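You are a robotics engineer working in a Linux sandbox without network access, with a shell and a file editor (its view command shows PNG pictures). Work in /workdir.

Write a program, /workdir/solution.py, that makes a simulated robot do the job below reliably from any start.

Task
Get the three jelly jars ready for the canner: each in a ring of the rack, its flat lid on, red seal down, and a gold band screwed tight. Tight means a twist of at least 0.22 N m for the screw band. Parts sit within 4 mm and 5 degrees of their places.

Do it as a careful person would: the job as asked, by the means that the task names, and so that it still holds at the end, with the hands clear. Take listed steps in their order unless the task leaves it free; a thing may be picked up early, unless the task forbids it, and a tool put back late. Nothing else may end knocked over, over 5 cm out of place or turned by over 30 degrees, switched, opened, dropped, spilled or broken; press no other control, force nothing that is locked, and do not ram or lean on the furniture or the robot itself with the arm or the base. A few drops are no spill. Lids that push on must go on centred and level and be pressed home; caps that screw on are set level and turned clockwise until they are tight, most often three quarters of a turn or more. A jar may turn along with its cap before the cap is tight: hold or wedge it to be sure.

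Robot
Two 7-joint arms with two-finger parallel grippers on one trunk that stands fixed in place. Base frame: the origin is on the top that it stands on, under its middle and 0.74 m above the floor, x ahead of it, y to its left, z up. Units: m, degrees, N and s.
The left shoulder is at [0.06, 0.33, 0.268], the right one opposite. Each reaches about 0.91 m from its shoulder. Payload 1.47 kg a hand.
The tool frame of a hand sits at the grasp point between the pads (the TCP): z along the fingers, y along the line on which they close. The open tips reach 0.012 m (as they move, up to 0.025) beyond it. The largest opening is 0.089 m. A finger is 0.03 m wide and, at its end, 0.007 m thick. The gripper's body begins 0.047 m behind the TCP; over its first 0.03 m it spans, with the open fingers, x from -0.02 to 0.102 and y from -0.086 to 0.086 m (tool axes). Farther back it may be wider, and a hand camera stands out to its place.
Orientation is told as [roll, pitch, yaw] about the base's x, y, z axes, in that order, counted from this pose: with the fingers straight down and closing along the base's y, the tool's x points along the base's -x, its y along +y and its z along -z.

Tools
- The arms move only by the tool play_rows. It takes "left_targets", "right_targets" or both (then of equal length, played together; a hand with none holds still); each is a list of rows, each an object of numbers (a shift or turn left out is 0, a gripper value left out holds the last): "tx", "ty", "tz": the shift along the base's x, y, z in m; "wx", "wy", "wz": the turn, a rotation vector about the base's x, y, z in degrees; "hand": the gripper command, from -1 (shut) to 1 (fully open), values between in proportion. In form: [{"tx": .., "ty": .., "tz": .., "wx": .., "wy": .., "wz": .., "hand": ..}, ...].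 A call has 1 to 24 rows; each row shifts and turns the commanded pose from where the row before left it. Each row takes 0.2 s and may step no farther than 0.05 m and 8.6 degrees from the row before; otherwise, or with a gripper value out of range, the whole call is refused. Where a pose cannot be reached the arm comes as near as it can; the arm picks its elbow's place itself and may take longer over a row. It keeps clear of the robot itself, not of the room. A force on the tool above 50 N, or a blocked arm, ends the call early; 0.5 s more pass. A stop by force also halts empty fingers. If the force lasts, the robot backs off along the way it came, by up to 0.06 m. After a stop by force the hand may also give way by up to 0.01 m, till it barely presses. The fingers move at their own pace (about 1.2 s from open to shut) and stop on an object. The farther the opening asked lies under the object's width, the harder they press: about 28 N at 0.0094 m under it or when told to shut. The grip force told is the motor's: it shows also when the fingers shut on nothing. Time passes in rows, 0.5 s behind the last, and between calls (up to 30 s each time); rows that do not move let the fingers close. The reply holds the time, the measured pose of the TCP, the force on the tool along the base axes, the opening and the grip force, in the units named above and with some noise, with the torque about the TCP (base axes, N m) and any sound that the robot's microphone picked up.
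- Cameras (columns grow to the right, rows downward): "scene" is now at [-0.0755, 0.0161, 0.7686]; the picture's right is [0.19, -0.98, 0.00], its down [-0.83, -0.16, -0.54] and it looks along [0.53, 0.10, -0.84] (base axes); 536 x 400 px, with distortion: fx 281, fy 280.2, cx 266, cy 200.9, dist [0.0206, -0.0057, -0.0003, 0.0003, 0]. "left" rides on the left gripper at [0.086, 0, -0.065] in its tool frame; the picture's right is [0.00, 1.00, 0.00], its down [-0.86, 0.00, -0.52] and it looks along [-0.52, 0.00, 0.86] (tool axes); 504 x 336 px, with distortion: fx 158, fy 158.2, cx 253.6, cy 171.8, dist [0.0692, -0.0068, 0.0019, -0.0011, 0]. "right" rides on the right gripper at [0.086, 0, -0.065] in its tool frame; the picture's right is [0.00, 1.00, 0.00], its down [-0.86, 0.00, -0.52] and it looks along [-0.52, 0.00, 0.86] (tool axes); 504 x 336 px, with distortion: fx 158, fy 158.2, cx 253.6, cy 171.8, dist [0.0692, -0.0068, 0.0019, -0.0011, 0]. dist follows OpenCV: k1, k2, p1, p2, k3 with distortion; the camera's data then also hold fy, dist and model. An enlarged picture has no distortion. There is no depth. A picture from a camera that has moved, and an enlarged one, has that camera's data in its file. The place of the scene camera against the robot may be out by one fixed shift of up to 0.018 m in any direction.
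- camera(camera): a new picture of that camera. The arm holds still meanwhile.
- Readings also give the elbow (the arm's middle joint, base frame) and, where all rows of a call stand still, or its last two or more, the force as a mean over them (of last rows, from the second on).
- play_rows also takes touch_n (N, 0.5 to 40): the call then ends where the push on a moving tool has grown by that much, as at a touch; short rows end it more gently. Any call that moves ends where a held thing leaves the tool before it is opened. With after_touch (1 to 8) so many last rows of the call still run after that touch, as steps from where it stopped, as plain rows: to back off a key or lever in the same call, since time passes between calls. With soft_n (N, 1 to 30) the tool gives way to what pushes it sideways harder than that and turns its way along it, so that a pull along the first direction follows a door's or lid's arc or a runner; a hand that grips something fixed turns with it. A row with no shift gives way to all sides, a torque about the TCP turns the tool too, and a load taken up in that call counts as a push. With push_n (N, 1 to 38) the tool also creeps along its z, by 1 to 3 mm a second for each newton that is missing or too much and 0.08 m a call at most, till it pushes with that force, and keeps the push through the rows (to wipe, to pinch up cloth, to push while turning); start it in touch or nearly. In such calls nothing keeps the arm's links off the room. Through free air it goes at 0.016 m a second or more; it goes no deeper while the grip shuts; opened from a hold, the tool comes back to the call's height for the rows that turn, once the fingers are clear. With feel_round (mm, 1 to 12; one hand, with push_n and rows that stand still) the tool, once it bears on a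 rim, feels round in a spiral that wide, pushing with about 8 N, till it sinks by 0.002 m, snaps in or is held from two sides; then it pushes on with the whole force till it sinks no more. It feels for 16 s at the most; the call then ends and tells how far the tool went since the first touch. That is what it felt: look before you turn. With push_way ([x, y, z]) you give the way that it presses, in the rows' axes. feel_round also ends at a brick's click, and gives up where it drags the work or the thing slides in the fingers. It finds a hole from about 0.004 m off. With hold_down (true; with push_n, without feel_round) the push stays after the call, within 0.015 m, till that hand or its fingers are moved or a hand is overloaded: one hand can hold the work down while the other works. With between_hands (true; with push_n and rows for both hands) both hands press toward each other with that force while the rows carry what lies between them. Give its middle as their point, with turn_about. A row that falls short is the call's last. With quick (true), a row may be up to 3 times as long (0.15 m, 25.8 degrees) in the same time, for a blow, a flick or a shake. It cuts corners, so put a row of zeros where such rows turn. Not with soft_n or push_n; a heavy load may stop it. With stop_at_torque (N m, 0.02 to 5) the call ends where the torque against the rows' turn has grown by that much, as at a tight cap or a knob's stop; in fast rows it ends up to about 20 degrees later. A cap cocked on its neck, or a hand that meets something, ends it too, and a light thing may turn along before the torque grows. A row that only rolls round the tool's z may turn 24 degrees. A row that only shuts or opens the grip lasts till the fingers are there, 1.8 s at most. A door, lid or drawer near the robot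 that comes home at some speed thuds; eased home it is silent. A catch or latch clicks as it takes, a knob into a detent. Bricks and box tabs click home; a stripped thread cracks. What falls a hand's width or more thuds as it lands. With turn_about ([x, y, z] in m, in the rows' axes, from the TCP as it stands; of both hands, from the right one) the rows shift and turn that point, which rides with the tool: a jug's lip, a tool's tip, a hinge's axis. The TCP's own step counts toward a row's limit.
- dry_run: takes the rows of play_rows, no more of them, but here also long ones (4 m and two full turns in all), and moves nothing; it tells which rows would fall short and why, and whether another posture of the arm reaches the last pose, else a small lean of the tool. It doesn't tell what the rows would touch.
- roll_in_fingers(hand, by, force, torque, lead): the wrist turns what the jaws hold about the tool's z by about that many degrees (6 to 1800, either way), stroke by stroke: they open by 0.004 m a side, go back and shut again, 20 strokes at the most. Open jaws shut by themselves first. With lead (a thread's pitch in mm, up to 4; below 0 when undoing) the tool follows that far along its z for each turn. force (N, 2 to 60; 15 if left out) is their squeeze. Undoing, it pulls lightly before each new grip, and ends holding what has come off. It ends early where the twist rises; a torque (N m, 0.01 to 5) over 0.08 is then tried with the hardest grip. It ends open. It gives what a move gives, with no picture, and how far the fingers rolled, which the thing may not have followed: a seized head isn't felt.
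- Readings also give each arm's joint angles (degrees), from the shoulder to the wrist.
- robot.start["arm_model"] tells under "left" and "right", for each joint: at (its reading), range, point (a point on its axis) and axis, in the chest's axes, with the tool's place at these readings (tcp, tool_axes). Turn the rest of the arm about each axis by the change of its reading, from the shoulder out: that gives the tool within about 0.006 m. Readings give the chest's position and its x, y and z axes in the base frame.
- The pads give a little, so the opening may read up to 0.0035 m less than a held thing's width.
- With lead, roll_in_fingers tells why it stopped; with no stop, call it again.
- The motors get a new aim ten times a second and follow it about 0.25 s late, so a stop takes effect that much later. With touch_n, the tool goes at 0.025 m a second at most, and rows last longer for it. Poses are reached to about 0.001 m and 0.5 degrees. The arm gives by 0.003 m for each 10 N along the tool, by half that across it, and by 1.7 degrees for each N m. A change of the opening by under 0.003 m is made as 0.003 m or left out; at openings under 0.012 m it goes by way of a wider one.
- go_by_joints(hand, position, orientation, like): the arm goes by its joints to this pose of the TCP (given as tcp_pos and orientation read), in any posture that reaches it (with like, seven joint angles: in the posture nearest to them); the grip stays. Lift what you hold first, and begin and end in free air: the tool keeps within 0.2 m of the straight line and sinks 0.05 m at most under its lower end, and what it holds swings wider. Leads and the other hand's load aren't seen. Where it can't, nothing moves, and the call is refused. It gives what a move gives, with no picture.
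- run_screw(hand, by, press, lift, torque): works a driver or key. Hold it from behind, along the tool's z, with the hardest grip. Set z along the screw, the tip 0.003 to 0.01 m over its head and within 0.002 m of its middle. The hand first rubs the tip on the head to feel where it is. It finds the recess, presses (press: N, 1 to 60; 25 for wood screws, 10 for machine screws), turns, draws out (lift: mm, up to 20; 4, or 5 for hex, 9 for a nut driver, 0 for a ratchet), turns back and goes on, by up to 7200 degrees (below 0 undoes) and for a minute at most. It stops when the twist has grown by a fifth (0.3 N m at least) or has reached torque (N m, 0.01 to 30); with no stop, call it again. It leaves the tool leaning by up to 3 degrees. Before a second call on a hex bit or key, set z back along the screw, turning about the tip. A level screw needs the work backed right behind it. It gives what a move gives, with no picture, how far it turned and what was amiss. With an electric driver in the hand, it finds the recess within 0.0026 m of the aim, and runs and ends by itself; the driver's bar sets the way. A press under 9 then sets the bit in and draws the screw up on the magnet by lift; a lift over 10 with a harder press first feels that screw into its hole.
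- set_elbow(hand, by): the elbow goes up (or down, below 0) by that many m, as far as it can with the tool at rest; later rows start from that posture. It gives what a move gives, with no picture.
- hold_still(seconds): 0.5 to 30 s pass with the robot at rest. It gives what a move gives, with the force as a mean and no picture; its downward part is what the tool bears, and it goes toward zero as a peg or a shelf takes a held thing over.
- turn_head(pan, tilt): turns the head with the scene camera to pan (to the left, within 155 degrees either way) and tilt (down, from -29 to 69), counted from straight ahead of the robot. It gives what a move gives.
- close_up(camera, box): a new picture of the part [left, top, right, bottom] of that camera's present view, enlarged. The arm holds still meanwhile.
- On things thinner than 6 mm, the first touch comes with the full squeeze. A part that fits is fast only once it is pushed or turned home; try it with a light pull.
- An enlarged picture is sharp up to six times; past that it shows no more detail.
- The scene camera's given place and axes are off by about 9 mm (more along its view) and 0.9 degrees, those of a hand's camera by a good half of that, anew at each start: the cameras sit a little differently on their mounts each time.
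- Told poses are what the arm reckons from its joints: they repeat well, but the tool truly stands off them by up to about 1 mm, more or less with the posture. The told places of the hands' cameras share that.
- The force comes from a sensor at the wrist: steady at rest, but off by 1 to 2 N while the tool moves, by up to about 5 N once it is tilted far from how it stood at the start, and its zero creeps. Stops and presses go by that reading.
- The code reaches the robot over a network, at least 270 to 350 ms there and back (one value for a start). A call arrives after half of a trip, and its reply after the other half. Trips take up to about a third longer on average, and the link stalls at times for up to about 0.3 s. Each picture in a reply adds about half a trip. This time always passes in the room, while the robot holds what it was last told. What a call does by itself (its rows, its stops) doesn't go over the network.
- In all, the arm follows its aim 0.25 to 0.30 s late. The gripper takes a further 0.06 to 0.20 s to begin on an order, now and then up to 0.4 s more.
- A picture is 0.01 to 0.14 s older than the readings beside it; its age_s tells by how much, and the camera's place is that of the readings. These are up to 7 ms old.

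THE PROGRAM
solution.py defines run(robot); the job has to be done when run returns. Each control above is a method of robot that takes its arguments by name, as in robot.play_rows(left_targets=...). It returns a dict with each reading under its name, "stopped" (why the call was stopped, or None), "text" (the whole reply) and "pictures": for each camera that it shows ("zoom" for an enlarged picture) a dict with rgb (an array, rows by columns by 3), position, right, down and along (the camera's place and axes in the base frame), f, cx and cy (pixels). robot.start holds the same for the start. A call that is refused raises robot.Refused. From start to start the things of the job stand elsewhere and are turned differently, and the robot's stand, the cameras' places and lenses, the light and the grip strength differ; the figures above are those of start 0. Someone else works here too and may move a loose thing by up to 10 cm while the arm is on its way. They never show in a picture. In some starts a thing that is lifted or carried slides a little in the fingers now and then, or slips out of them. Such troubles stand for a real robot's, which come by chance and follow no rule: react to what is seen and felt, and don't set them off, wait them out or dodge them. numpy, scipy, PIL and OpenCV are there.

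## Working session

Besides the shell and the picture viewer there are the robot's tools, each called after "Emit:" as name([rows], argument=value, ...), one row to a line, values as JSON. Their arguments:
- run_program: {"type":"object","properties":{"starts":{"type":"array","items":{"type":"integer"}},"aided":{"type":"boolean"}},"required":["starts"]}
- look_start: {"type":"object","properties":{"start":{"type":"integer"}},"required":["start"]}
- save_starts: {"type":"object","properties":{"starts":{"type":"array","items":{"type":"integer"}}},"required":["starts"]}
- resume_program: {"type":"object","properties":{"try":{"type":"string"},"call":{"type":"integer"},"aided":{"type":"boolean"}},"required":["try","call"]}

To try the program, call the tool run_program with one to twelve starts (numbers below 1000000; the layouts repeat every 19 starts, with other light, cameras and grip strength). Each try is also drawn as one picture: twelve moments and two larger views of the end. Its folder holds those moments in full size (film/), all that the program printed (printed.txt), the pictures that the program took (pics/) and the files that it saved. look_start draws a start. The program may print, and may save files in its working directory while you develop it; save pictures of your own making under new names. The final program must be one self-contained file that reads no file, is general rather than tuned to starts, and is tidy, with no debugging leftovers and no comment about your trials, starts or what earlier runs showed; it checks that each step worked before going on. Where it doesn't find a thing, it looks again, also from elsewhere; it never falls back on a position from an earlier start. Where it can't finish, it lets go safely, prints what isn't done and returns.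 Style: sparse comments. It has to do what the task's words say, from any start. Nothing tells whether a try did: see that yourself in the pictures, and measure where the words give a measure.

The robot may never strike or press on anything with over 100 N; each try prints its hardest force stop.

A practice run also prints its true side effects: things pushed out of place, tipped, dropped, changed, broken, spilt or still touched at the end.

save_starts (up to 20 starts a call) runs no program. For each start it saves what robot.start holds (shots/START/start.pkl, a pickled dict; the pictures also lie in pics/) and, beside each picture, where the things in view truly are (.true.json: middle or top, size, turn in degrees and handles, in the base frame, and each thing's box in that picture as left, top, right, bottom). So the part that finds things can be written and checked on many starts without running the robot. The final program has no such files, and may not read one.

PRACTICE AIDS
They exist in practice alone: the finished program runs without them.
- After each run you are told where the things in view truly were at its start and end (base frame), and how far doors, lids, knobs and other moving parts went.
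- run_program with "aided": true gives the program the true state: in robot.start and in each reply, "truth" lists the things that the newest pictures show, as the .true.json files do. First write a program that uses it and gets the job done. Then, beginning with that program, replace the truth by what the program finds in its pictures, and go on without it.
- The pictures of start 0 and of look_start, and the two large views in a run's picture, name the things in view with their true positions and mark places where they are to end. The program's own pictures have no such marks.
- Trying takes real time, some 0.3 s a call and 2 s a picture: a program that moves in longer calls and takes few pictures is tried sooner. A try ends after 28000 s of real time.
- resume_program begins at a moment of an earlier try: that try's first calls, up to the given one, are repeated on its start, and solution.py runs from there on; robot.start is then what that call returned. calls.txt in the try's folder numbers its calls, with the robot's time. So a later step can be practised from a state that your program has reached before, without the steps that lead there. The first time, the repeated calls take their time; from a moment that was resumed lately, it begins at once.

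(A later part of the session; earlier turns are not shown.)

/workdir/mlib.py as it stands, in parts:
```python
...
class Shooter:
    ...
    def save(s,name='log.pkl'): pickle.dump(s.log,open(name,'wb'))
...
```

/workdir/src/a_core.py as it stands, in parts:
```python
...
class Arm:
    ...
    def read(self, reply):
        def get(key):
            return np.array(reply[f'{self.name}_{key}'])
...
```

```bash
cd /workdir; for s in 1 2 3 9 14 18; do echo == $s; grep -E "MOVED|TOUCHED|MISSED|torque|held thing|out of reach" runs/016_start$s/trace.txt | cut -c1-200 | tr '\n' ';' | sed 's/   # torque//g' | cut -c1-900; echo; grep "in hand" runs/016_start$s/trace.txt | sed 's/   # in hand//' | awk '{printf "%s;", $0}' | tr -s ' ' | cut -c1-1500; echo; done; tail -22 runs/016_start3/trace.txt | cut -c1-330
```

```text
== 1
 0.244; 0.356; 0.396; 0.253; 0.428;

 jar [-0.0001 -0.0002 -0.0007] 0; jar [ 0.0001 -0.0003 -0.0005] 0; jar [ 0.0003 -0.0002 -0.0008] 0; jar [-0.0004 0. -0.0002] 0; jar [-0.0001 -0.0004 -0.0001] 0; jar [ 0.0003 0.0006 -0.0001] 0; jar [ 0.0004 0.0003 -0.0003] 0; jar [-0.0004 0.0003 -0.0004] 1; jar [ 0.0005 0.0008 -0.0003] 0; lid [ 0.0006 -0.0004 -0.0009] 0; lid [-0.0001 -0.0003 -0.0003] 0; lid [ 0. 0.0001 -0.0001] 0; lid [-0.0003 0. -0.0003] 0; lid [-0.0002 0. 0.0002] 0; lid [-0.0008 -0.0006 0.0001] 0; lid [-0.0003 -0.0001 0.0001] 0; lid [ 0.0002 0.0005 -0.0001] 1; lid [-0.0002 0.0006 0.0001] 0; band [-0.0002 0. -0.0004] 0; band [-0.0004 0.0004 -0.001 ] 0; band [ 0. 0.0007 -0.0002] 0; band [-0.0006 -0.0001 0.0001] 0; band [-0.0004 0.0006 -0.0005] 0; band [-0.0008 0.0004 0.0006] 0; band [0.0004 0. 0.0005] 0; band [0. 0.0004 0.0006] 0; band [ 0.0008 -0.0001 0.001 ] 0;

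== 2
 0.317; 0.366; 0.323; 0.227; 0.441;

 jar [ 0. 0.0003 -0.0002] 0; jar [ 0.0003 0.0003 -0.0008] 1; jar [ 0.0002 0.0006 -0.0001] 0; jar [-0.0004 0. -0.0004] 0; jar [-0.0004 -0.0006 -0.0006] 0; jar [-0.0004 0.0003 -0.0003] 0; jar [ 0.0007 0.0001 -0.0002] 0; jar [ 0.0001 -0.0001 -0.0063] 0; jar [ 0.0007 -0.0012 -0.0058] 0; lid [0.0004 0. 0.0002] 0; lid [-0.0005 0.0002 -0.0002] 0; lid [-0.0005 -0.0007 0.0004] 0; lid [-0.0001 0.0003 -0.0009] 0; lid [-0.0001 0.0004 -0.0006] 0; lid [-0.0006 -0.0001 -0.0007] 0; lid [-0.0002 -0.0005 0. ] 0; lid [-0.0007 -0.0002 -0.0023] 2; lid [-0.0003 -0.0007 -0.0013] 1; band [0.0001 0.0003 0. ] 0; band [ 0. -0.0004 0.0002] 0; band [ 0.0003 -0.0003 0.0008] 0; band [0. 0.0003 0.0002] 0; band [-0.0006 -0.0003 -0.0004] 0; band [ 0.0001 -0.0003 0.0005] 0; band [ 0.0004 0.0005 -0.0051] 14; band [ 0.0004 0.0004 -0.0051] 14; band [ 0.0012 0.0012 -0.0028] 0;

== 3
87 play_rows move<reach<travel {} t139.1 r [0.3053, -0.2317, 0.1171] [0.5, 0.1, -142.9] F[1.1, -1.2, 4.0] T[-0.16, -0.08, 0.04] w0.0196 g1.1 q[46, -36, -26, 166, -21, 49, 1] stopped in row 6 (right ha;

 jar [-0.0005 0. 0.0005] 0; jar [-0.0004 0.0001 -0.0017] 0; jar [-0.0006 0.0005 -0.0011] 0; jar [ 0.0001 0.0004 -0.0003] 0; jar [-0.0002 0.0007 -0.007 ] 0; jar [-0.0003 0.0009 -0.0071] 0; jar [-0.0005 -0.0005 -0.0002] 0;

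== 9
 0.114; 0.186; 0.201; 0.209; 0.238; 0.262; 0.238; 0.232; 0.275; 0.412; 0.145; 0.136; 0.163; 0.165; 0.182; 0.165; 0.219; 0.241; 0.24; 0.26; 0.224; 0.276; 0.259; 0.485; 0.5;

 jar [-0.0004 -0.0002 -0. ] 0; jar [-0.0005 0. -0.0002] 0; jar [-0.0003 -0.0007 -0.0002] 0; jar [-0.0001 0.0005 -0.0003] 0; jar [ 0. 0.0001 -0.0002] 0; jar [ 0. 0.0001 -0.0006] 1; jar [ 0.0004 0.0004 -0.0002] 0; jar [ 0.0003 -0.0012 -0.0002] 0; jar [ 0.0003 -0.0012 -0.0006] 0; lid [ 0.0004 0.0004 -0.0001] 0; lid [0.0005 0.001 0.0002] 0; lid [0.0002 0.0009 0.0002] 0; lid [0.0005 0. 0.0001] 0; lid [ 0. -0.0001 -0.0006] 0; lid [-0.0002 0.0003 -0.0002] 0; lid [ 0.0008 0.0002 -0.0004] 0; lid [ 0.0005 0. -0.0009] 1; lid [ 0. 0.0002 -0.0009] 1; band [ 0.0008 0. -0.0017] 21; band [ 0.0005 -0.0005 -0.0023] 21; band [ 0.0002 -0.0004 -0.0019] 18; band [-0.0002 0.0001 0. ] 0; band [ 0.0002 0.0008 -0. ] 0; band [ 0.0002 0.0002 -0.0005] 0; band [ 0.0004 -0.0007 0.001 ] 0; band [ 0. -0.0003 0.0013] 0; band [ 0. -0.0003 0.0013] 0;

== 14
 0.25; 0.236; 0.404; 0.266; 0.454; 0.238; 0.469;

 jar [ 0. 0. -0.0005] 0; jar [ 0.0001 0.0011 -0.0005] 0; jar [ 0.0002 0.0012 -0.0008] 0; jar [-0.0004 -0.0001 -0.0001] 0; jar [-0.0004 0.0004 -0.0002] 0; jar [-0.0002 0.0008 -0.0005] 0; jar [0.0001 0.0006 0.0003] 0; jar [-0.0003 0.0006 0.0003] 0; jar [-0.0006 0.001 0.0005] 0; lid [ 0.0002 0. -0.0004] 0; lid [-0.0002 -0.0004 -0.0004] 1; lid [-0.0004 0.0003 -0.0005] 0; lid [-0.0002 0.0004 -0.0005] 0; lid [-0.001 -0.0001 -0.0007] 1; lid [-0.0006 -0.0007 -0.0012] 0; lid [ 0.0006 0.0001 -0.0003] 0; lid [ 0.0001 0.0002 -0.0005] 1; lid [ 0.0002 -0.0001 -0.0001] 0; band [-0.0001 -0.0004 -0.0002] 0; band [ 0.0005 0.0002 -0.0007] 0; band [ 0.0003 -0.0006 0.0004] 0; band [-0.0006 0.0005 -0.0003] 0; band [-0.0005 -0.0002 -0.0003] 0; band [-0.0012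 -0.0001 0.0003] 0; band [-0.0007 0.0002 0.0004] 0; band [ 0. 0.0001 -0.0001] 0; band [-0.0001 0. 0.0009] 0;

== 18
 0.319; 0.28; 0.17; 0.19; 0.311; 0.531; 0.207; 0.355; 0.366;

 jar [-0.0008 0. -0.0003] 0; jar [-0.0005 -0.0002 -0.0005] 0; jar [-0.0001 -0.0003 -0.0003] 0; jar [-0.0003 0.0002 -0.0003] 0; jar [ 0.0003 0.0004 -0.0006] 0; jar [ 0.0004 0.0003 -0.0003] 0; jar [ 0.0002 -0.0002 -0. ] 0; jar [ 0.0001 0.0001 -0.0002] 0; jar [-0.0004 -0.0003 -0.0002] 0; lid [ 0.0002 -0.0002 0.0001] 0; lid [ 0.0008 0.0001 -0.0003] 1; lid [0.0002 0.0004 0.0006] 0; lid [ 0. 0.0002 -0.0005] 0; lid [ 0.0008 0.0004 -0.0009] 0; lid [0.0003 0.0003 0.0009] 0; lid [-0.0003 0.0012 -0.0001] 0; lid [ 0.0001 0.0007 -0.0013] 0; lid [ 0. 0.0006 -0.0015] 0; band [-0.0001 0.0002 -0.0008] 0; band [-0.0003 0.0007 -0.0014] 0; band [ 0.0003 0. -0.0004] 0; band [-0.0001 0. -0.0005] 0; band [ 0.0002 0.0005 -0.0012] 0; band [ 0. 0.0007 -0.0008] 0; band [ 0.0003 -0.0001 -0.0006] 0; band [-0.0002 -0.0002 -0.0005] 0; band [-0.0004 -0.0008 -0.0003] 0;

   # yaw (0.025, -150)
77 go_by_joints swing<fetch<work  t123.6 r [0.2912, -0.2524, 0.1897] [0.2, 0.0, -150.2] F[0.3, 0.2, -0.1] T[-0.02, 0.05, 0.01] w0.0748 g0.1 q[43, -50, -22, 160, -18, 68, 5]  
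        jar [0.291, -0.252, 0.052] y115.0 t0
78 play_rows move<reach<fetch {} t125.1 r [0.2912, -0.2518, 0.1601] [-0.2, 0.1, -149.7] F[-0.2, -0.1, -0.3] T[0.02, -0.02, 0.01] w0.0801 g0.2 q[42, -48, -23, 164, -19, 62, 4]  
        jar [0.291, -0.252, 0.052] y115.0 t0
79 close_up look<fetch<work {'camera': 'right', 'box': [191, 93, 316, 219]}
80 play_rows move<reach<fetch {} t127.0 r [0.2903, -0.2514, 0.1325] [0.2, 0.0, -150.2] F[-0.1, -0.1, -0.1] T[0.02, -0.01, 0.01] w0.0801 g0.0 q[41, -44, -24, 167, -20, 56, 5]  
        jar [0.291, -0.252, 0.052] y115.0 t0
81 play_rows move<reach<fetch {} t128.5 r [0.2917, -0.2526, 0.1314] [-0.4, -0.3, -150.1] F[0.0, 0.0, -0.2] T[0.01, 0.0, 0.01] w0.0801 g0.0 q[41, -44, -25, 167, -20, 56, 4]  
        jar [0.291, -0.252, 0.052] y115.0 t0
82 play_rows move<reach<fetch {} t129.9 r [0.2903, -0.2516, 0.1327] [0.3, 0.0, -149.6] F[0.0, 0.1, -0.1] T[0.0, 0.0, 0.01] w0.0801 g0.1 q[41, -44, -24, 167, -21, 56, 5]  
        jar [0.291, -0.252, 0.052] y115.0 t0
83 close_up look<fetch<work {'camera': 'right', 'box': [192, 107, 315, 231]}
84 play_rows move<fetch<work {'touch_n': 4} t134.2 r [0.2912, -0.2522, 0.0681] [-0.2, 0.1, -150.1] F[-0.3, -0.2, -0.1] T[0.03, -0.03, 0.01] w0.0801 g0.2 q[41, -31, -30, 172, -24, 38, 5]  
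        jar [0.291, -0.252, 0.052] y115.0 t0
85 play_rows grip<fetch<work {} t136.4 r [0.2915, -0.2525, 0.0682] [-0.2, 0.2, -150.0] F[0.2, 0.2, -0.1] T[0.01, 0.01, 0.01] w0.0576 g27.6 q[41, -31, -30, 172, -24, 38, 5]  
        jar [0.291, -0.253, 0.052] y115.0 t0
86 close_up look<in_hand<fetch {'camera': 'right', 'box': [167, 140, 340, 328]}
   # in hand jar [-0.0005 -0.0005 -0.0002] 0
   # yaw (np.float64(0.024200003490665593), -70)
87 play_rows move<reach<travel {} t139.1 r [0.3053, -0.2317, 0.1171] [0.5, 0.1, -142.9] F[1.1, -1.2, 4.0] T[-0.16, -0.08, 0.04] w0.0196 g1.1 q[46, -36, -26, 166, -21, 49, 1] stopped in row 6 (right hand): the held thing left the tool; the commanded pose is now the 
        jar [0.298, -0.227, 0.052] y114.0 t0
```

```bash
cd /workdir && cat > lids.py <<'E'
import pickle,sys,numpy as np
L=pickle.load(open(sys.argv[1]+'/log.pkl','rb'))
name=sys.argv[2]
last=[]
for e in L:
    T=[t for t in e['truth'] if name in t['name']]
    for t in T:
        if not any(np.linalg.norm(np.subtract(t['centre'],u['centre']))<0.0025 and abs(t['tilt']-u['tilt'])<3 for u in last):
            print(e['n'],e['name'],'<'.join(e['who'][1:]),t['centre'],t['tilt'],'L',e['state']['left_tcp_pos'],'R',e['state']['right_tcp_pos'])
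            last.append(t)
E
python3 lids.py runs/016_start9 lid; cut -c1-280 runs/016_start9/trace.txt | sed -e 's/play_rows //; s/<work//' | awk '/^14[0-9] /{f=1} /^152 /{f=0} f'
```

```text
1 go_by_joints swing<park<work [0.485, 0.175, 0.03] 0 L [0.3799, 0.3997, 0.26] R [0.5501, -0.3298, 0.2716]
1 go_by_joints swing<park<work [0.485, 0.243, 0.03] 0 L [0.3799, 0.3997, 0.26] R [0.5501, -0.3298, 0.2716]
1 go_by_joints swing<park<work [0.485, 0.311, 0.03] 0 L [0.3799, 0.3997, 0.26] R [0.5501, -0.3298, 0.2716]
114 play_rows move<reach<travel [0.428, -0.018, 0.116] 0 L [0.4271, -0.0189, 0.1347] R [0.3811, -0.3993, 0.26]
117 play_rows move<reach<deliver [0.427, -0.021, 0.117] 0 L [0.4266, -0.0215, 0.1359] R [0.3812, -0.3993, 0.26]
118 play_rows move<deliver<work [0.427, -0.021, 0.101] 0 L [0.4268, -0.0219, 0.1198] R [0.3812, -0.3993, 0.26]
141 play_rows move<reach<travel [0.346, 0.024, 0.117] 0 L [0.3458, 0.0239, 0.1355] R [0.3812, -0.3993, 0.26]
144 play_rows move<deliver<work [0.347, 0.025, 0.101] 0 L [0.3472, 0.0247, 0.1202] R [0.3811, -0.3993, 0.26]
167 play_rows move<reach<travel [0.428, 0.071, 0.116] 1 L [0.4275, 0.071, 0.1349] R [0.3811, -0.3993, 0.26]
170 play_rows move<deliver<work [0.427, 0.071, 0.101] 1 L [0.427, 0.0708, 0.1199] R [0.3811, -0.3993, 0.26]
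208 play_rows grip<screw<work [0.412, 0.037, 0.07] 112 L [0.3801, 0.3999, 0.26] R [0.3929, 0.024, 0.1188]
209 play_rows move<screw<work [0.418, 0.035, 0.07] 111 L [0.3801, 0.3999, 0.2601] R [0.3929, 0.0245, 0.1122]
210 play_rows move<screw<work [0.422, 0.025, 0.066] 136 L [0.38, 0.3999, 0.26] R [0.3943, 0.0247, 0.1031]
211 play_rows move<screw<work [0.438, 0.026, 0.066] 136 L [0.3801, 0.3999, 0.26] R [0.3938, 0.0268, 0.1025]
212 play_rows grip<screw<work [0.421, -0.024, 0.1] 0 L [0.3801, 0.3999, 0.26] R [0.3961, 0.0259, 0.103]
212 play_rows grip<screw<work [0.325, 0.027, 0.104] 16 L [0.3801, 0.3999, 0.26] R [0.3961, 0.0259, 0.103]
212 play_rows grip<screw<work [0.435, 0.025, 0.066] 137 L [0.3801, 0.3999, 0.26] R [0.3961, 0.0259, 0.103]
213 play_rows move<screw<work [0.421, -0.028, 0.101] 4 L [0.3801, 0.3998, 0.26] R [0.3932, 0.0234, 0.1663]
213 play_rows move<screw<work [0.324, 0.025, 0.102] 0 L [0.3801, 0.3998, 0.26] R [0.3932, 0.0234, 0.1663]
218 play_rows grip<screw<work [0.481, 0.001, 0.022] 180 L [0.38, 0.3999, 0.2601] R [0.3947, 0.0371, 0.1219]
222 play_rows grip<screw<work [0.281, 0.021, 0.015] 29 L [0.3801, 0.3999, 0.26] R [0.3954, 0.0379, 0.1032]
402 play_rows grip<tighten<work [0.424, -0.029, 0.101] 5 L [0.4204, -0.0141, 0.1118] R [0.4227, -0.0378, 0.0757]
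140 close_up look<in_hand<fetch {'camera': 'left', 'box': [193, 155, 316, 286]}
   # in hand lid [0.0005 0.     0.0001] 0
   # yaw (np.float64(0.024350999127334932), 170)
141 move<reach<travel {} t227.7 l [0.3458, 0.0239, 0.1355] [0.0, 0.1, 169.9] F[0.1, -0.2, -0.3] T[0.03, 0.01, -0.01] w0.0521 g17.6 q[55, -2, -8, 136, 0, 46, 37]  
        jar [0.347, 0.025, 0.06] y166.0 t0 | lid [0.346, 0.024, 0.117] y155.0 t0
142 move<reach<travel {} t229.1 l [0.347, 0.0251, 0.1346] [0.0, 0.0, 169.9] F[-0.1, -0.2, -0.3] T[0.03, -0.01, -0.01] w0.0521 g17.6 q[54, -2, -8, 136, 0, 46, 37]  
        jar [0.347, 0.025, 0.06] y166.0 t0 | lid [0.347, 0.025, 0.116] y155.0 t0
143 close_up look<in_hand<deliver {'camera': 'left', 'box': [193, 155, 316, 286]}
   # in hand lid [ 0.     -0.0001 -0.0006] 0
144 move<deliver {'touch_n': 2} t231.8 l [0.3472, 0.0247, 0.1202] [0.0, 0.1, 169.9] F[0.3, -0.6, 0.0] T[0.0, 0.03, 0.0] w0.0521 g17.5 q[54, 0, -8, 137, 0, 44, 37] stopped in row 7 (left hand): the force on the tool changed by as much as was asked; the c 
        jar [0.347, 0.025, 0.06] y166.0 t0 | lid [0.347, 0.025, 0.101] y155.0 t0
145 close_up look<in_hand<deliver {'camera': 'left', 'box': [193, 155, 316, 286]}
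   # in hand lid [-0.0002  0.0003 -0.0002] 0
146 grip<deliver {} t233.7 l [0.3472, 0.0255, 0.12] [0.0, 0.1, 169.9] F[0.3, -0.4, -0.3] T[0.05, 0.05, -0.01] w0.068 g0.1 q[54, 0, -8, 137, 0, 44, 37]  
        jar [0.347, 0.025, 0.06] y166.0 t0 | lid [0.347, 0.025, 0.1] y156.0 t0
147 move<reach<deliver {} t235.2 l [0.3472, 0.0254, 0.1555] [0.0, -0.1, 169.9] F[0.0, -0.3, -0.5] T[0.04, 0.01, -0.01] w0.068 g0.0 q[54, -4, -7, 134, 0, 50, 37]  
        jar [0.347, 0.025, 0.06] y166.0 t0 | lid [0.347, 0.025, 0.1] y156.0 t0
148 close_up look<deliver {'camera': 'left', 'box': [200, 132, 309, 242]}
149 move<reach<swing {} t237.1 l [0.3475, 0.0252, 0.1695] [0.0, -0.2, 169.9] F[0.2, -0.1, 0.1] T[0.02, 0.04, -0.01] w0.068 g0.0 q[54, -5, -7, 133, -1, 52, 37]  
        jar [0.347, 0.025, 0.06] y166.0 t0 | lid [0.347, 0.025, 0.1] y156.0 t0
150 go_by_joints swing<inspect  t238.6 l [0.2604, 0.0243, 0.1697] [0.1, 0.3, 180.0] F[0.1, -0.4, -0.3] T[0.05, 0.02, -0.01] w0.068 g0.2 q[66, -16, -9, 144, -3, 52, 59]  
151 close_up look<inspect {'camera': 'left', 'box': [189, 0, 318, 136]}
```

```bash
cd /workdir && cat > data.py <<'E'
import pickle,glob,os,numpy as np
from PIL import Image
def load(run):
    out=[]
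    for e in pickle.load(open(run+'/log.pkl','rb')):
        if 'zoom' in e.get('pics',{}):
            e=dict(e); e['file']=f"{run}/pics/{e['n']:03d}_zoom.png"; e['run']=run; e['tag']='<'.join(w for w in e['who'][1:] if w not in('look','work','run'))
            e['cam']=e['kw']['camera']; out.append(e)
    return out
def pic(e):
    p=dict(e['pics']['zoom']); p['rgb']=np.array(Image.open(e['file']).convert('RGB')); return p
def sheet(ims,out='pics/a.png',cols=4,scale=1.0,labels=None):
    from PIL import ImageDraw
    ims=[Image.fromarray(np.clip(i,0,255).astype(np.uint8)).convert('RGB') if isinstance(i,np.ndarray) else i for i in ims]
    ims=[im.resize((int(im.width*scale),int(im.height*scale)),Image.LANCZOS) for im in ims]
    W=max(i.width for i in ims);H=max(i.height for i in ims); rows=(len(ims)+cols-1)//cols
    M=Image.new('RGB',(W*cols,H*rows))
    for k,im in enumerate(ims):
        M.paste(im,((k%cols)*W,(k//cols)*H))
        if labels: ImageDraw.Draw(M).text(((k%cols)*W+3,(k//cols)*H+3),str(labels[k]),fill=(0,255,0))
    M.save(out)
E
python3 - <<'E'
from data import *
import collections
ims=[];lab=[]
for r in sorted(glob.glob('runs/016_*')):
    L=load(r); print(r,collections.Counter(e['tag'] for e in L))
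    S=[e for e in L if e['cam']=='scene']
    for e in S[:2]: ims.append(pic(e)['rgb']); lab.append(e['file'])
sheet(ims,cols=4,scale=0.9,labels=lab)
E
```

```text
runs/016_start1 Counter({'survey': 24, 'fetch': 18, 'in_hand<deliver': 18, 'inspect': 18, 'in_hand<fetch': 9, 'deliver': 9, 'tighten': 9, 'calibrate': 8, 'screw': 6, '': 3, 'inspect<screw': 3})Traceback (most recent call last):
  File "<stdin>", line 7, in <module>
  File "/workdir/data.py", line 11, in pic
    p=dict(e['pics']['zoom']); p['rgb']=np.array(Image.open(e['file']).convert('RGB')); return p
                                                 ~~~~~~~~~~^^^^^^^^^^^
    fp = builtins.open(filename, "rb")
FileNotFoundError: [Errno 2] No such file or directory: 'runs/016_start1/pics/003_zoom.png'
```

View /workdir/pics/a.png

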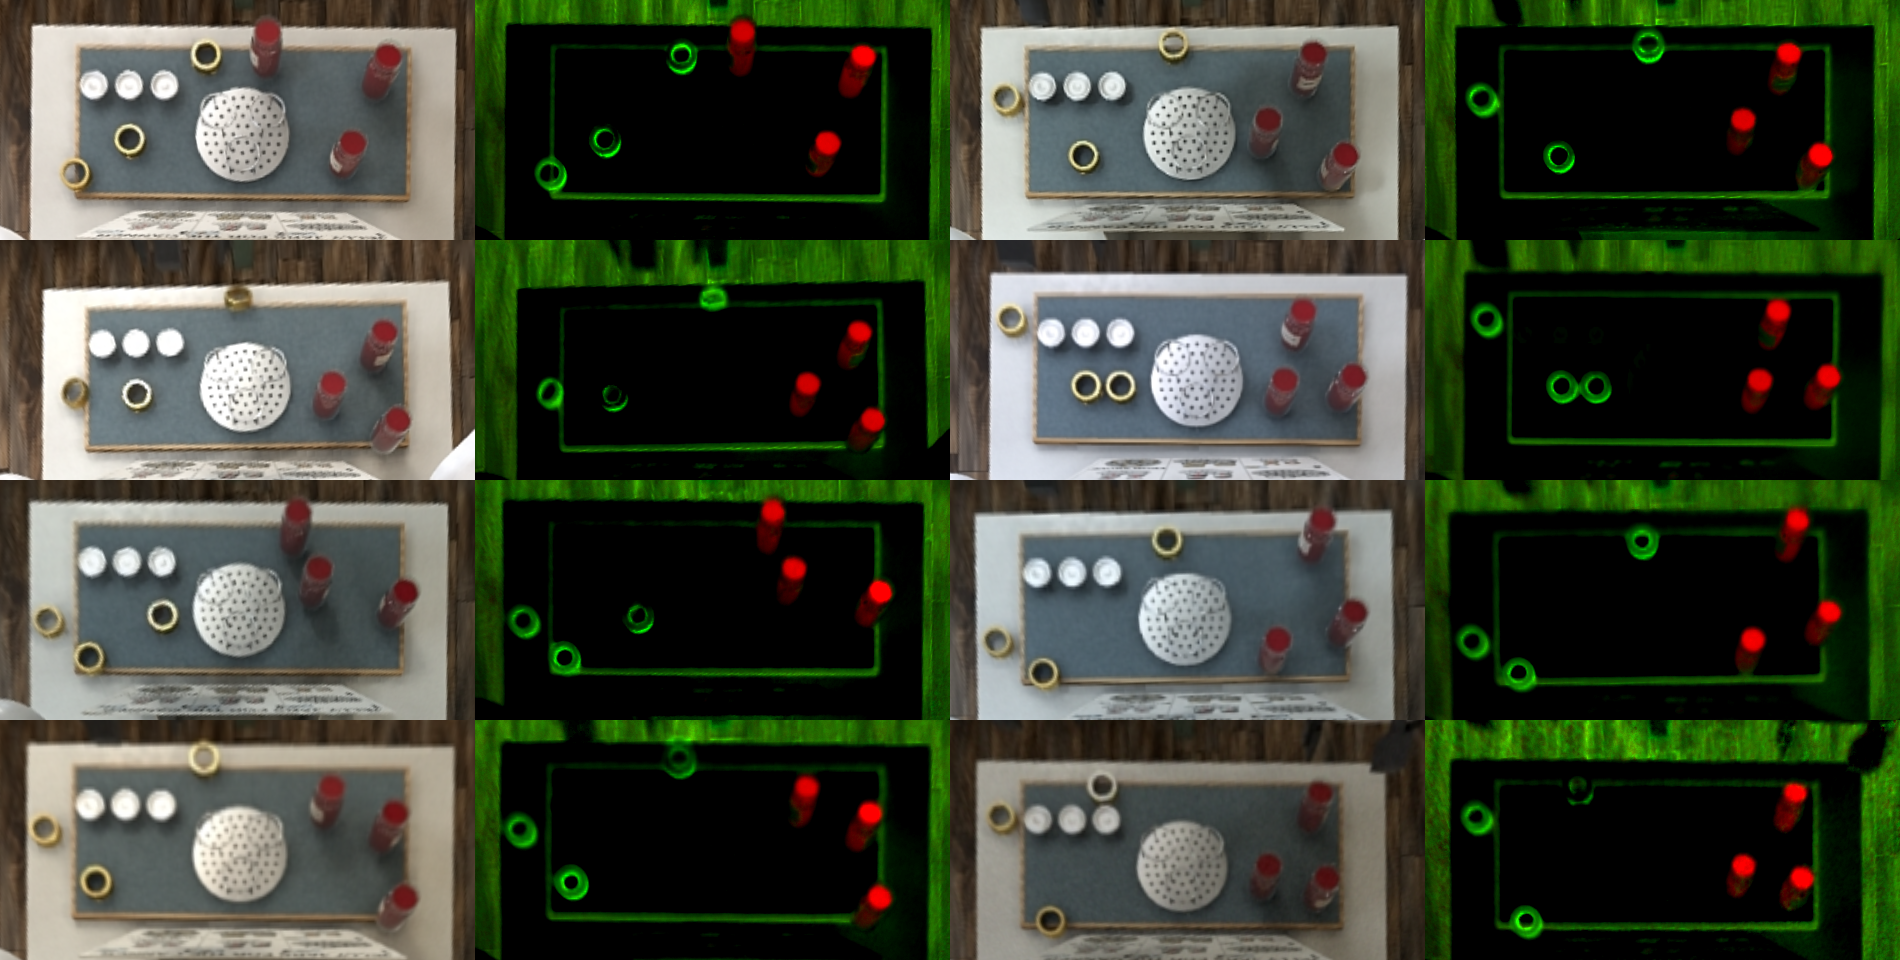

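```bash
cd /workdir && ls runs/016_start1 runs/016_start1/pics | grep -v json | tr '\n' ' '; echo; ls runs/011_start0/pics | grep -v json | tr '\n' ' '; du -sh runs/016_start1
```

```text
runs/016_start1: calls.txt film film.png log.pkl pics printed.txt solution.py trace.txt  runs/016_start1/pics: 000_left.png 000_right.png 000_scene.png 004_zoom.png 005_zoom.png 007_zoom.png 010_zoom.png 012_zoom.png 015_zoom.png 019_zoom.png 021_zoom.png 024_zoom.png 027_zoom.png 030_zoom.png 031_zoom.png 033_zoom.png 037_zoom.png 039_zoom.png 043_zoom.png 047_zoom.png 051_zoom.png 054_zoom.png 058_zoom.png 062_zoom.png 063_zoom.png 065_zoom.png 069_zoom.png 071_zoom.png 075_zoom.png 080_zoom.png 084_zoom.png 087_zoom.png 091_zoom.png 094_zoom.png 095_zoom.png 098_zoom.png 102_zoom.png 104_zoom.png 108_zoom.png 110_zoom.png 114_zoom.png 117_zoom.png 120_zoom.png 124_zoom.png 125_zoom.png 127_zoom.png 128_zoom.png 130_zoom.png 135_zoom.png 137_zoom.png 141_zoom.png 143_zoom.png 146_zoom.png 150_zoom.png 153_zoom.png 157_zoom.png 158_zoom.png 160_zoom.png 165_zoom.png 167_zoom.png 170_zoom.png 173_zoom.png 175_zoom.png 178_zoom.png 181_zoom.png 185_zoom.png 186_zoom.png 188_zoom.png 192_zoom.png 194_zoom.png 198_zoom.png 200_zoom.png 202_zoom.png 206_zoom.png 209_zoom.png 212_zoom.png 213_zoom.png 215_zoom.png 220_zoom.png 222_zoom.png 225_zoom.png 227_zoom.png 231_zoom.png 234_zoom.png 237_zoom.png 240_zoom.png 252_zoom.png 262_zoom.png 265_zoom.png 266_zoom.png 268_zoom.png 272_zoom.png 275_zoom.png 278_zoom.png 280_zoom.png 283_zoom.png 286_zoom.png 290_zoom.png 294_zoom.png 305_zoom.png 315_zoom.png 318_zoom.png 319_zoom.png 321_zoom.png 326_zoom.png 328_zoom.png 331_zoom.png 335_zoom.png 337_zoom.png 341_zoom.png 344_zoom.png 347_zoom.png 358_zoom.png 368_zoom.png 373_zoom.png 378_zoom.png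 384_zoom.png 396_zoom.png 402_zoom.png 406_zoom.png 419_zoom.png 424_zoom.png 429_zoom.png 440_zoom.png 442_zoom.png 444_zoom.png 447_zoom.png 448_zoom.png 
000_left.png 000_right.png 000_scene.png 004_zoom.png 005_zoom.png 007_zoom.png 010_zoom.png 012_zoom.png 015_zoom.png 020_zoom.png 023_zoom.png 026_zoom.png 028_zoom.png 032_zoom.png 033_zoom.png 036_zoom.png 038_zoom.png 039_zoom.png 042_zoom.png 045_zoom.png 049_zoom.png 053_zoom.png 055_zoom.png 059_zoom.png 062_zoom.png 064_zoom.png 067_zoom.png 068_zoom.png 070_zoom.png 074_zoom.png 078_zoom.png 082_zoom.png 088_zoom.png 092_zoom.png 094_zoom.png 096_zoom.png 099_zoom.png 100_zoom.png 102_zoom.png 107_zoom.png 110_zoom.png 115_zoom.png 117_zoom.png 121_zoom.png 125_zoom.png 128_zoom.png 129_zoom.png 132_zoom.png 134_zoom.png 138_zoom.png 142_zoom.png 146_zoom.png 149_zoom.png 152_zoom.png 154_zoom.png 156_zoom.png 157_zoom.png 160_zoom.png 162_zoom.png 164_zoom.png 168_zoom.png 171_zoom.png 173_zoom.png 177_zoom.png 179_zoom.png 181_zoom.png 182_zoom.png 184_zoom.png 187_zoom.png 191_zoom.png 195_zoom.png 199_zoom.png 202_zoom.png 206_zoom.png 209_zoom.png 211_zoom.png 212_zoom.png 215_zoom.png 217_zoom.png 220_zoom.png 223_zoom.png 228_zoom.png 230_zoom.png 233_zoom.png 235_zoom.png 241_zoom.png 254_zoom.png 264_zoom.png 266_zoom.png 267_zoom.png 270_zoom.png 272_zoom.png 275_zoom.png 278_zoom.png 281_zoom.png 284_zoom.png 287_zoom.png 289_zoom.png 292_zoom.png 305_zoom.png 315_zoom.png 317_zoom.png 318_zoom.png 320_zoom.png 323_zoom.png 325_zoom.png 328_zoom.png 332_zoom.png 334_zoom.png 338_zoom.png 341_zoom.png 343_zoom.png 355_zoom.png 365_zoom.png 373_zoom.png 378_zoom.png 387_zoom.png 399_zoom.png 405_zoom.png 409_zoom.png 38M	runs/016_start1
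```

```bash
cd /workdir && python3 - <<'E'
s=open('data.py').read()
s=s.replace("    out=[]\n","    out=[]; files=sorted(glob.glob(run+'/pics/*_zoom.png'),key=lambda f:int(os.path.basename(f).split('_')[0]))\n")
s=s.replace("""f"{run}/pics/{e['n']:03d}_zoom.png\"""","files[len(out)]")
open('data.py','w').write(s)
E
python3 - <<'E'
from data import *
ims=[];lab=[]
for r in sorted(glob.glob('runs/016_*')):
    L=load(r)
    S=[e for e in L if e['cam']=='scene']
    for e in S[:2]: ims.append(pic(e)['rgb']); lab.append(e['file'])
sheet(ims,cols=4,scale=0.9,labels=lab)
E
```

```text
(no output)
```

View /workdir/pics/a.png

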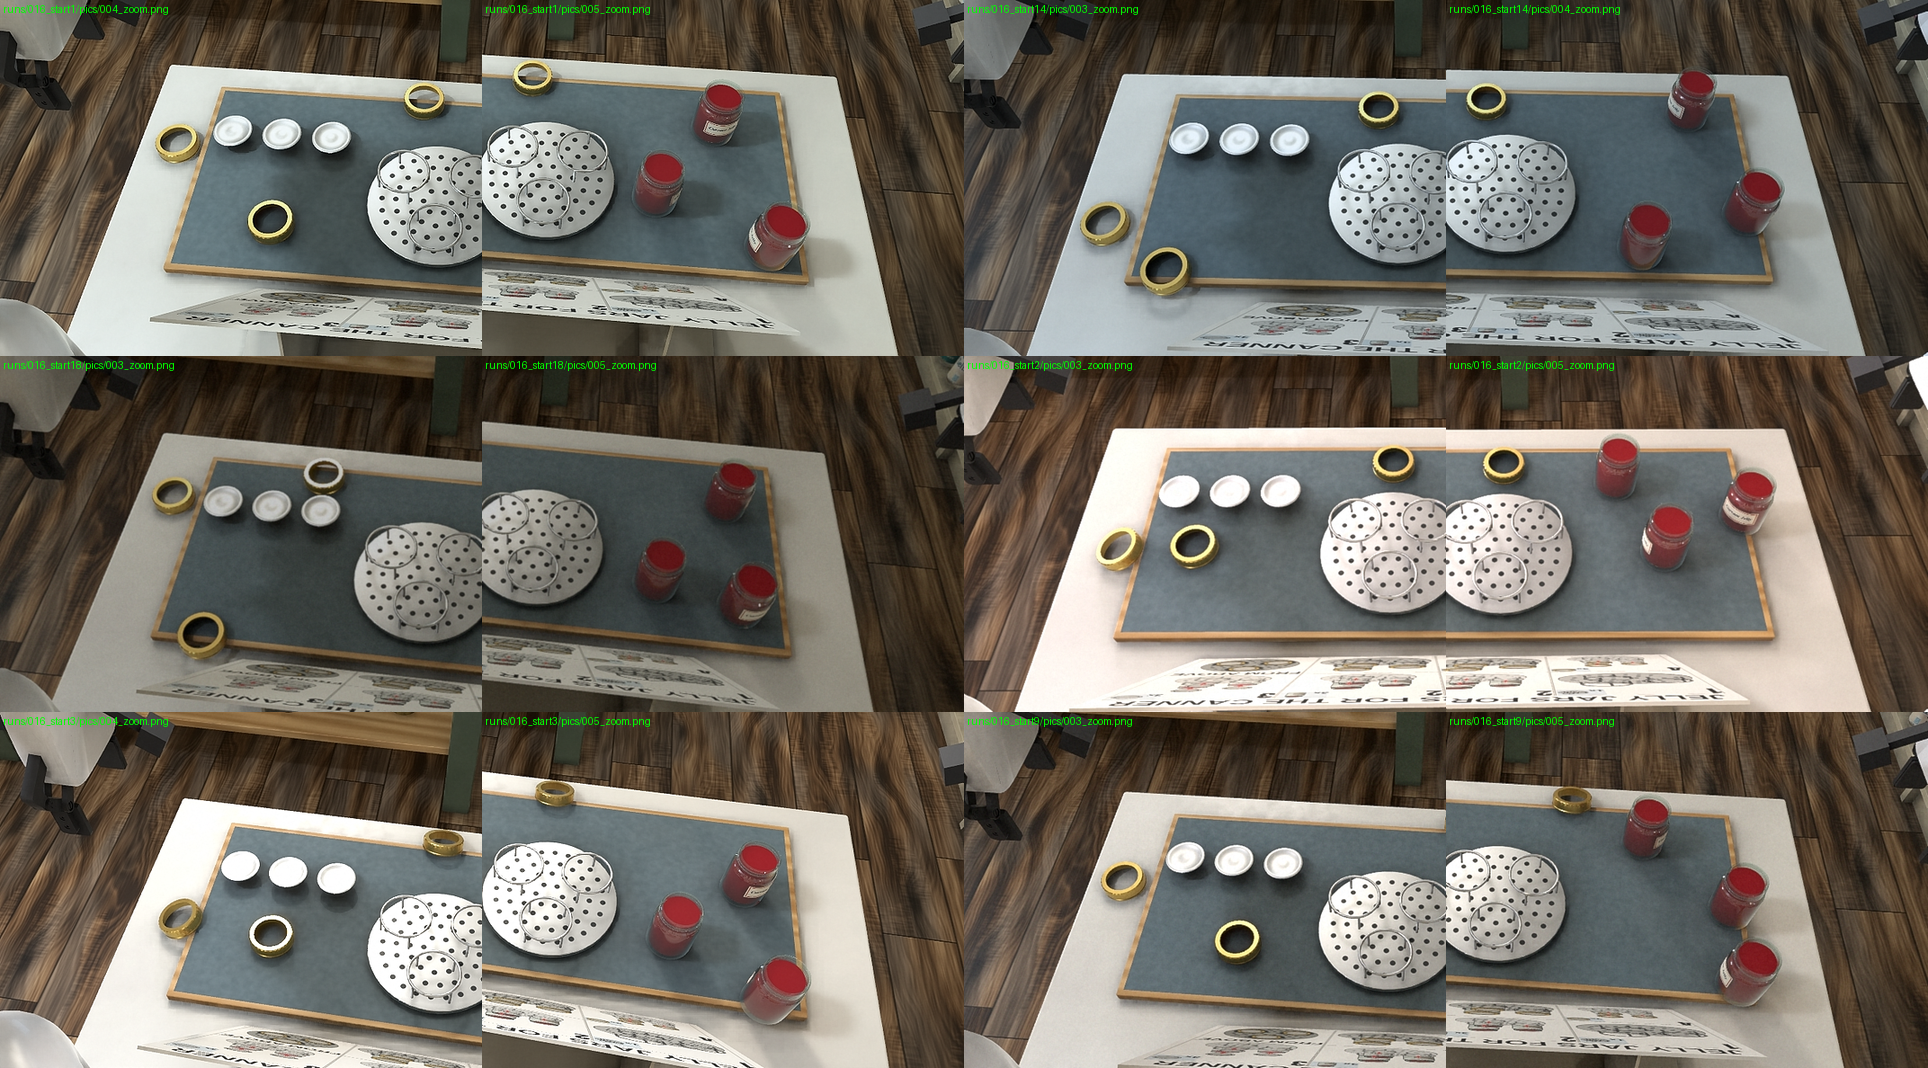

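```bash
cd /workdir && python3 - <<'E'
from data import *
ims=[];lab=[]
for r in ['runs/016_start2','runs/016_start9','runs/016_start18']:
    L=load(r)
    S=[e for e in L if e['tag']=='fetch']
    for e in [S[i] for i in (0,1,6,7,12,13,14,15,16,17)]: ims.append(pic(e)['rgb']); lab.append(e['file'][9:])
sheet(ims,cols=5,scale=0.76,labels=lab)
E
```

```text
(no output)
```

View /workdir/pics/a.png

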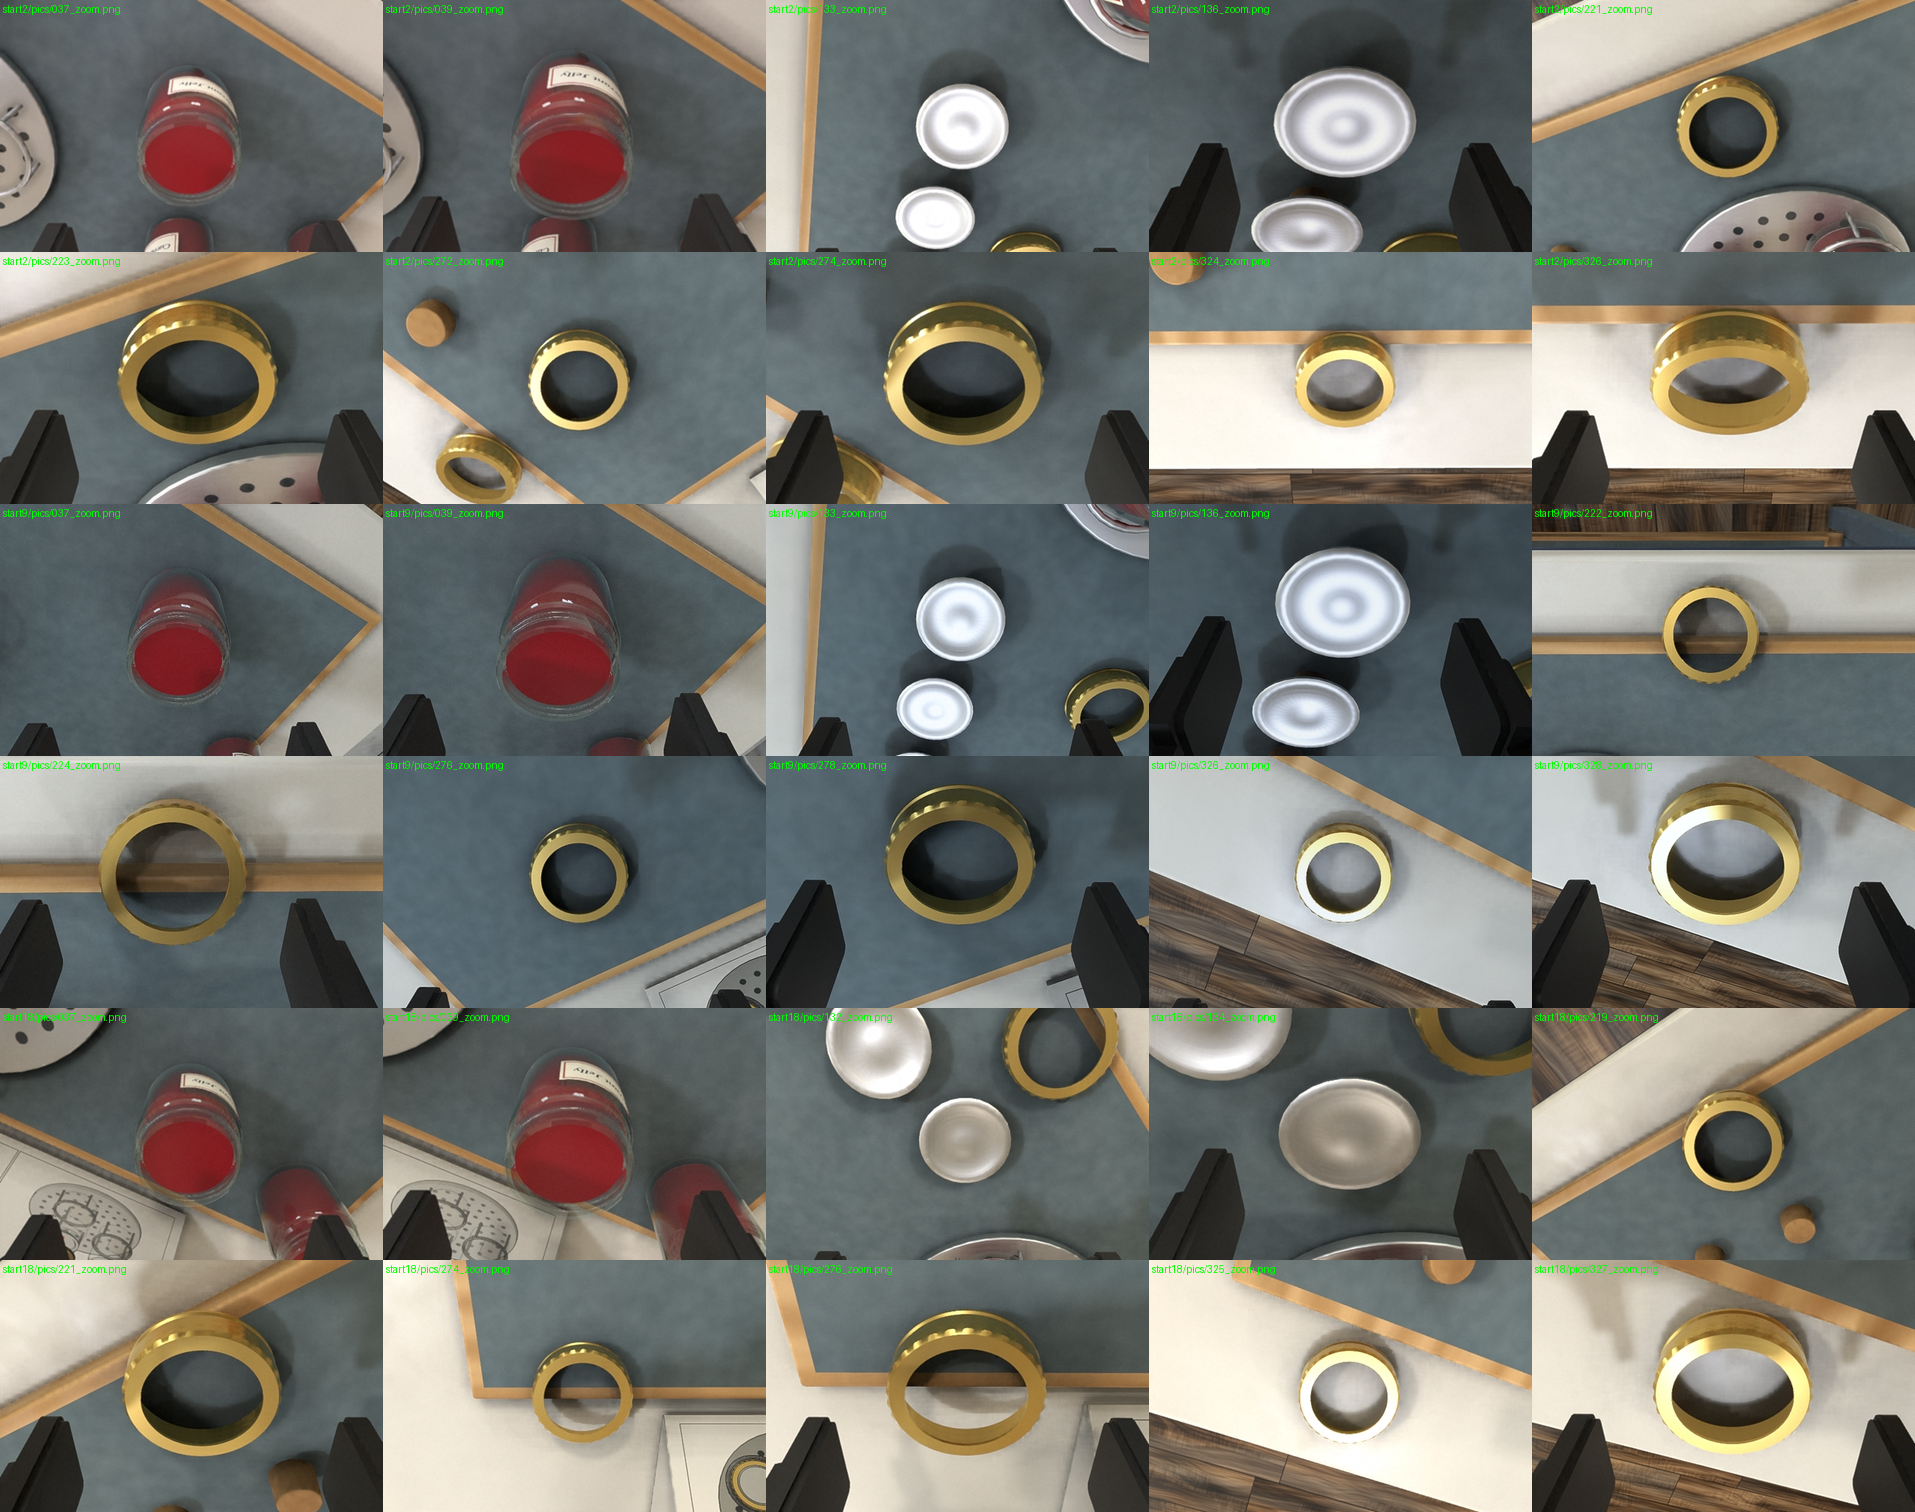

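```bash
cd /workdir && python3 - <<'E'
from data import *
ims=[];lab=[]
for r in ['runs/016_start2','runs/016_start14']:
    L=load(r)
    A=[e for e in L if e['tag']=='in_hand<fetch']; B=[e for e in L if e['tag']=='in_hand<deliver']; D=[e for e in L if e['tag']=='deliver']; I=[e for e in L if e['tag'].startswith('inspect')]
    for e in [A[2],B[4],B[5],D[2],I[2], A[5],B[10],B[11],D[5],I[8], A[8],B[16],B[17],D[8],I[16]]: ims.append(pic(e)['rgb']); lab.append(e['file'][9:])
sheet(ims,cols=5,scale=0.76,labels=lab)
E
```

```text
(no output)
```

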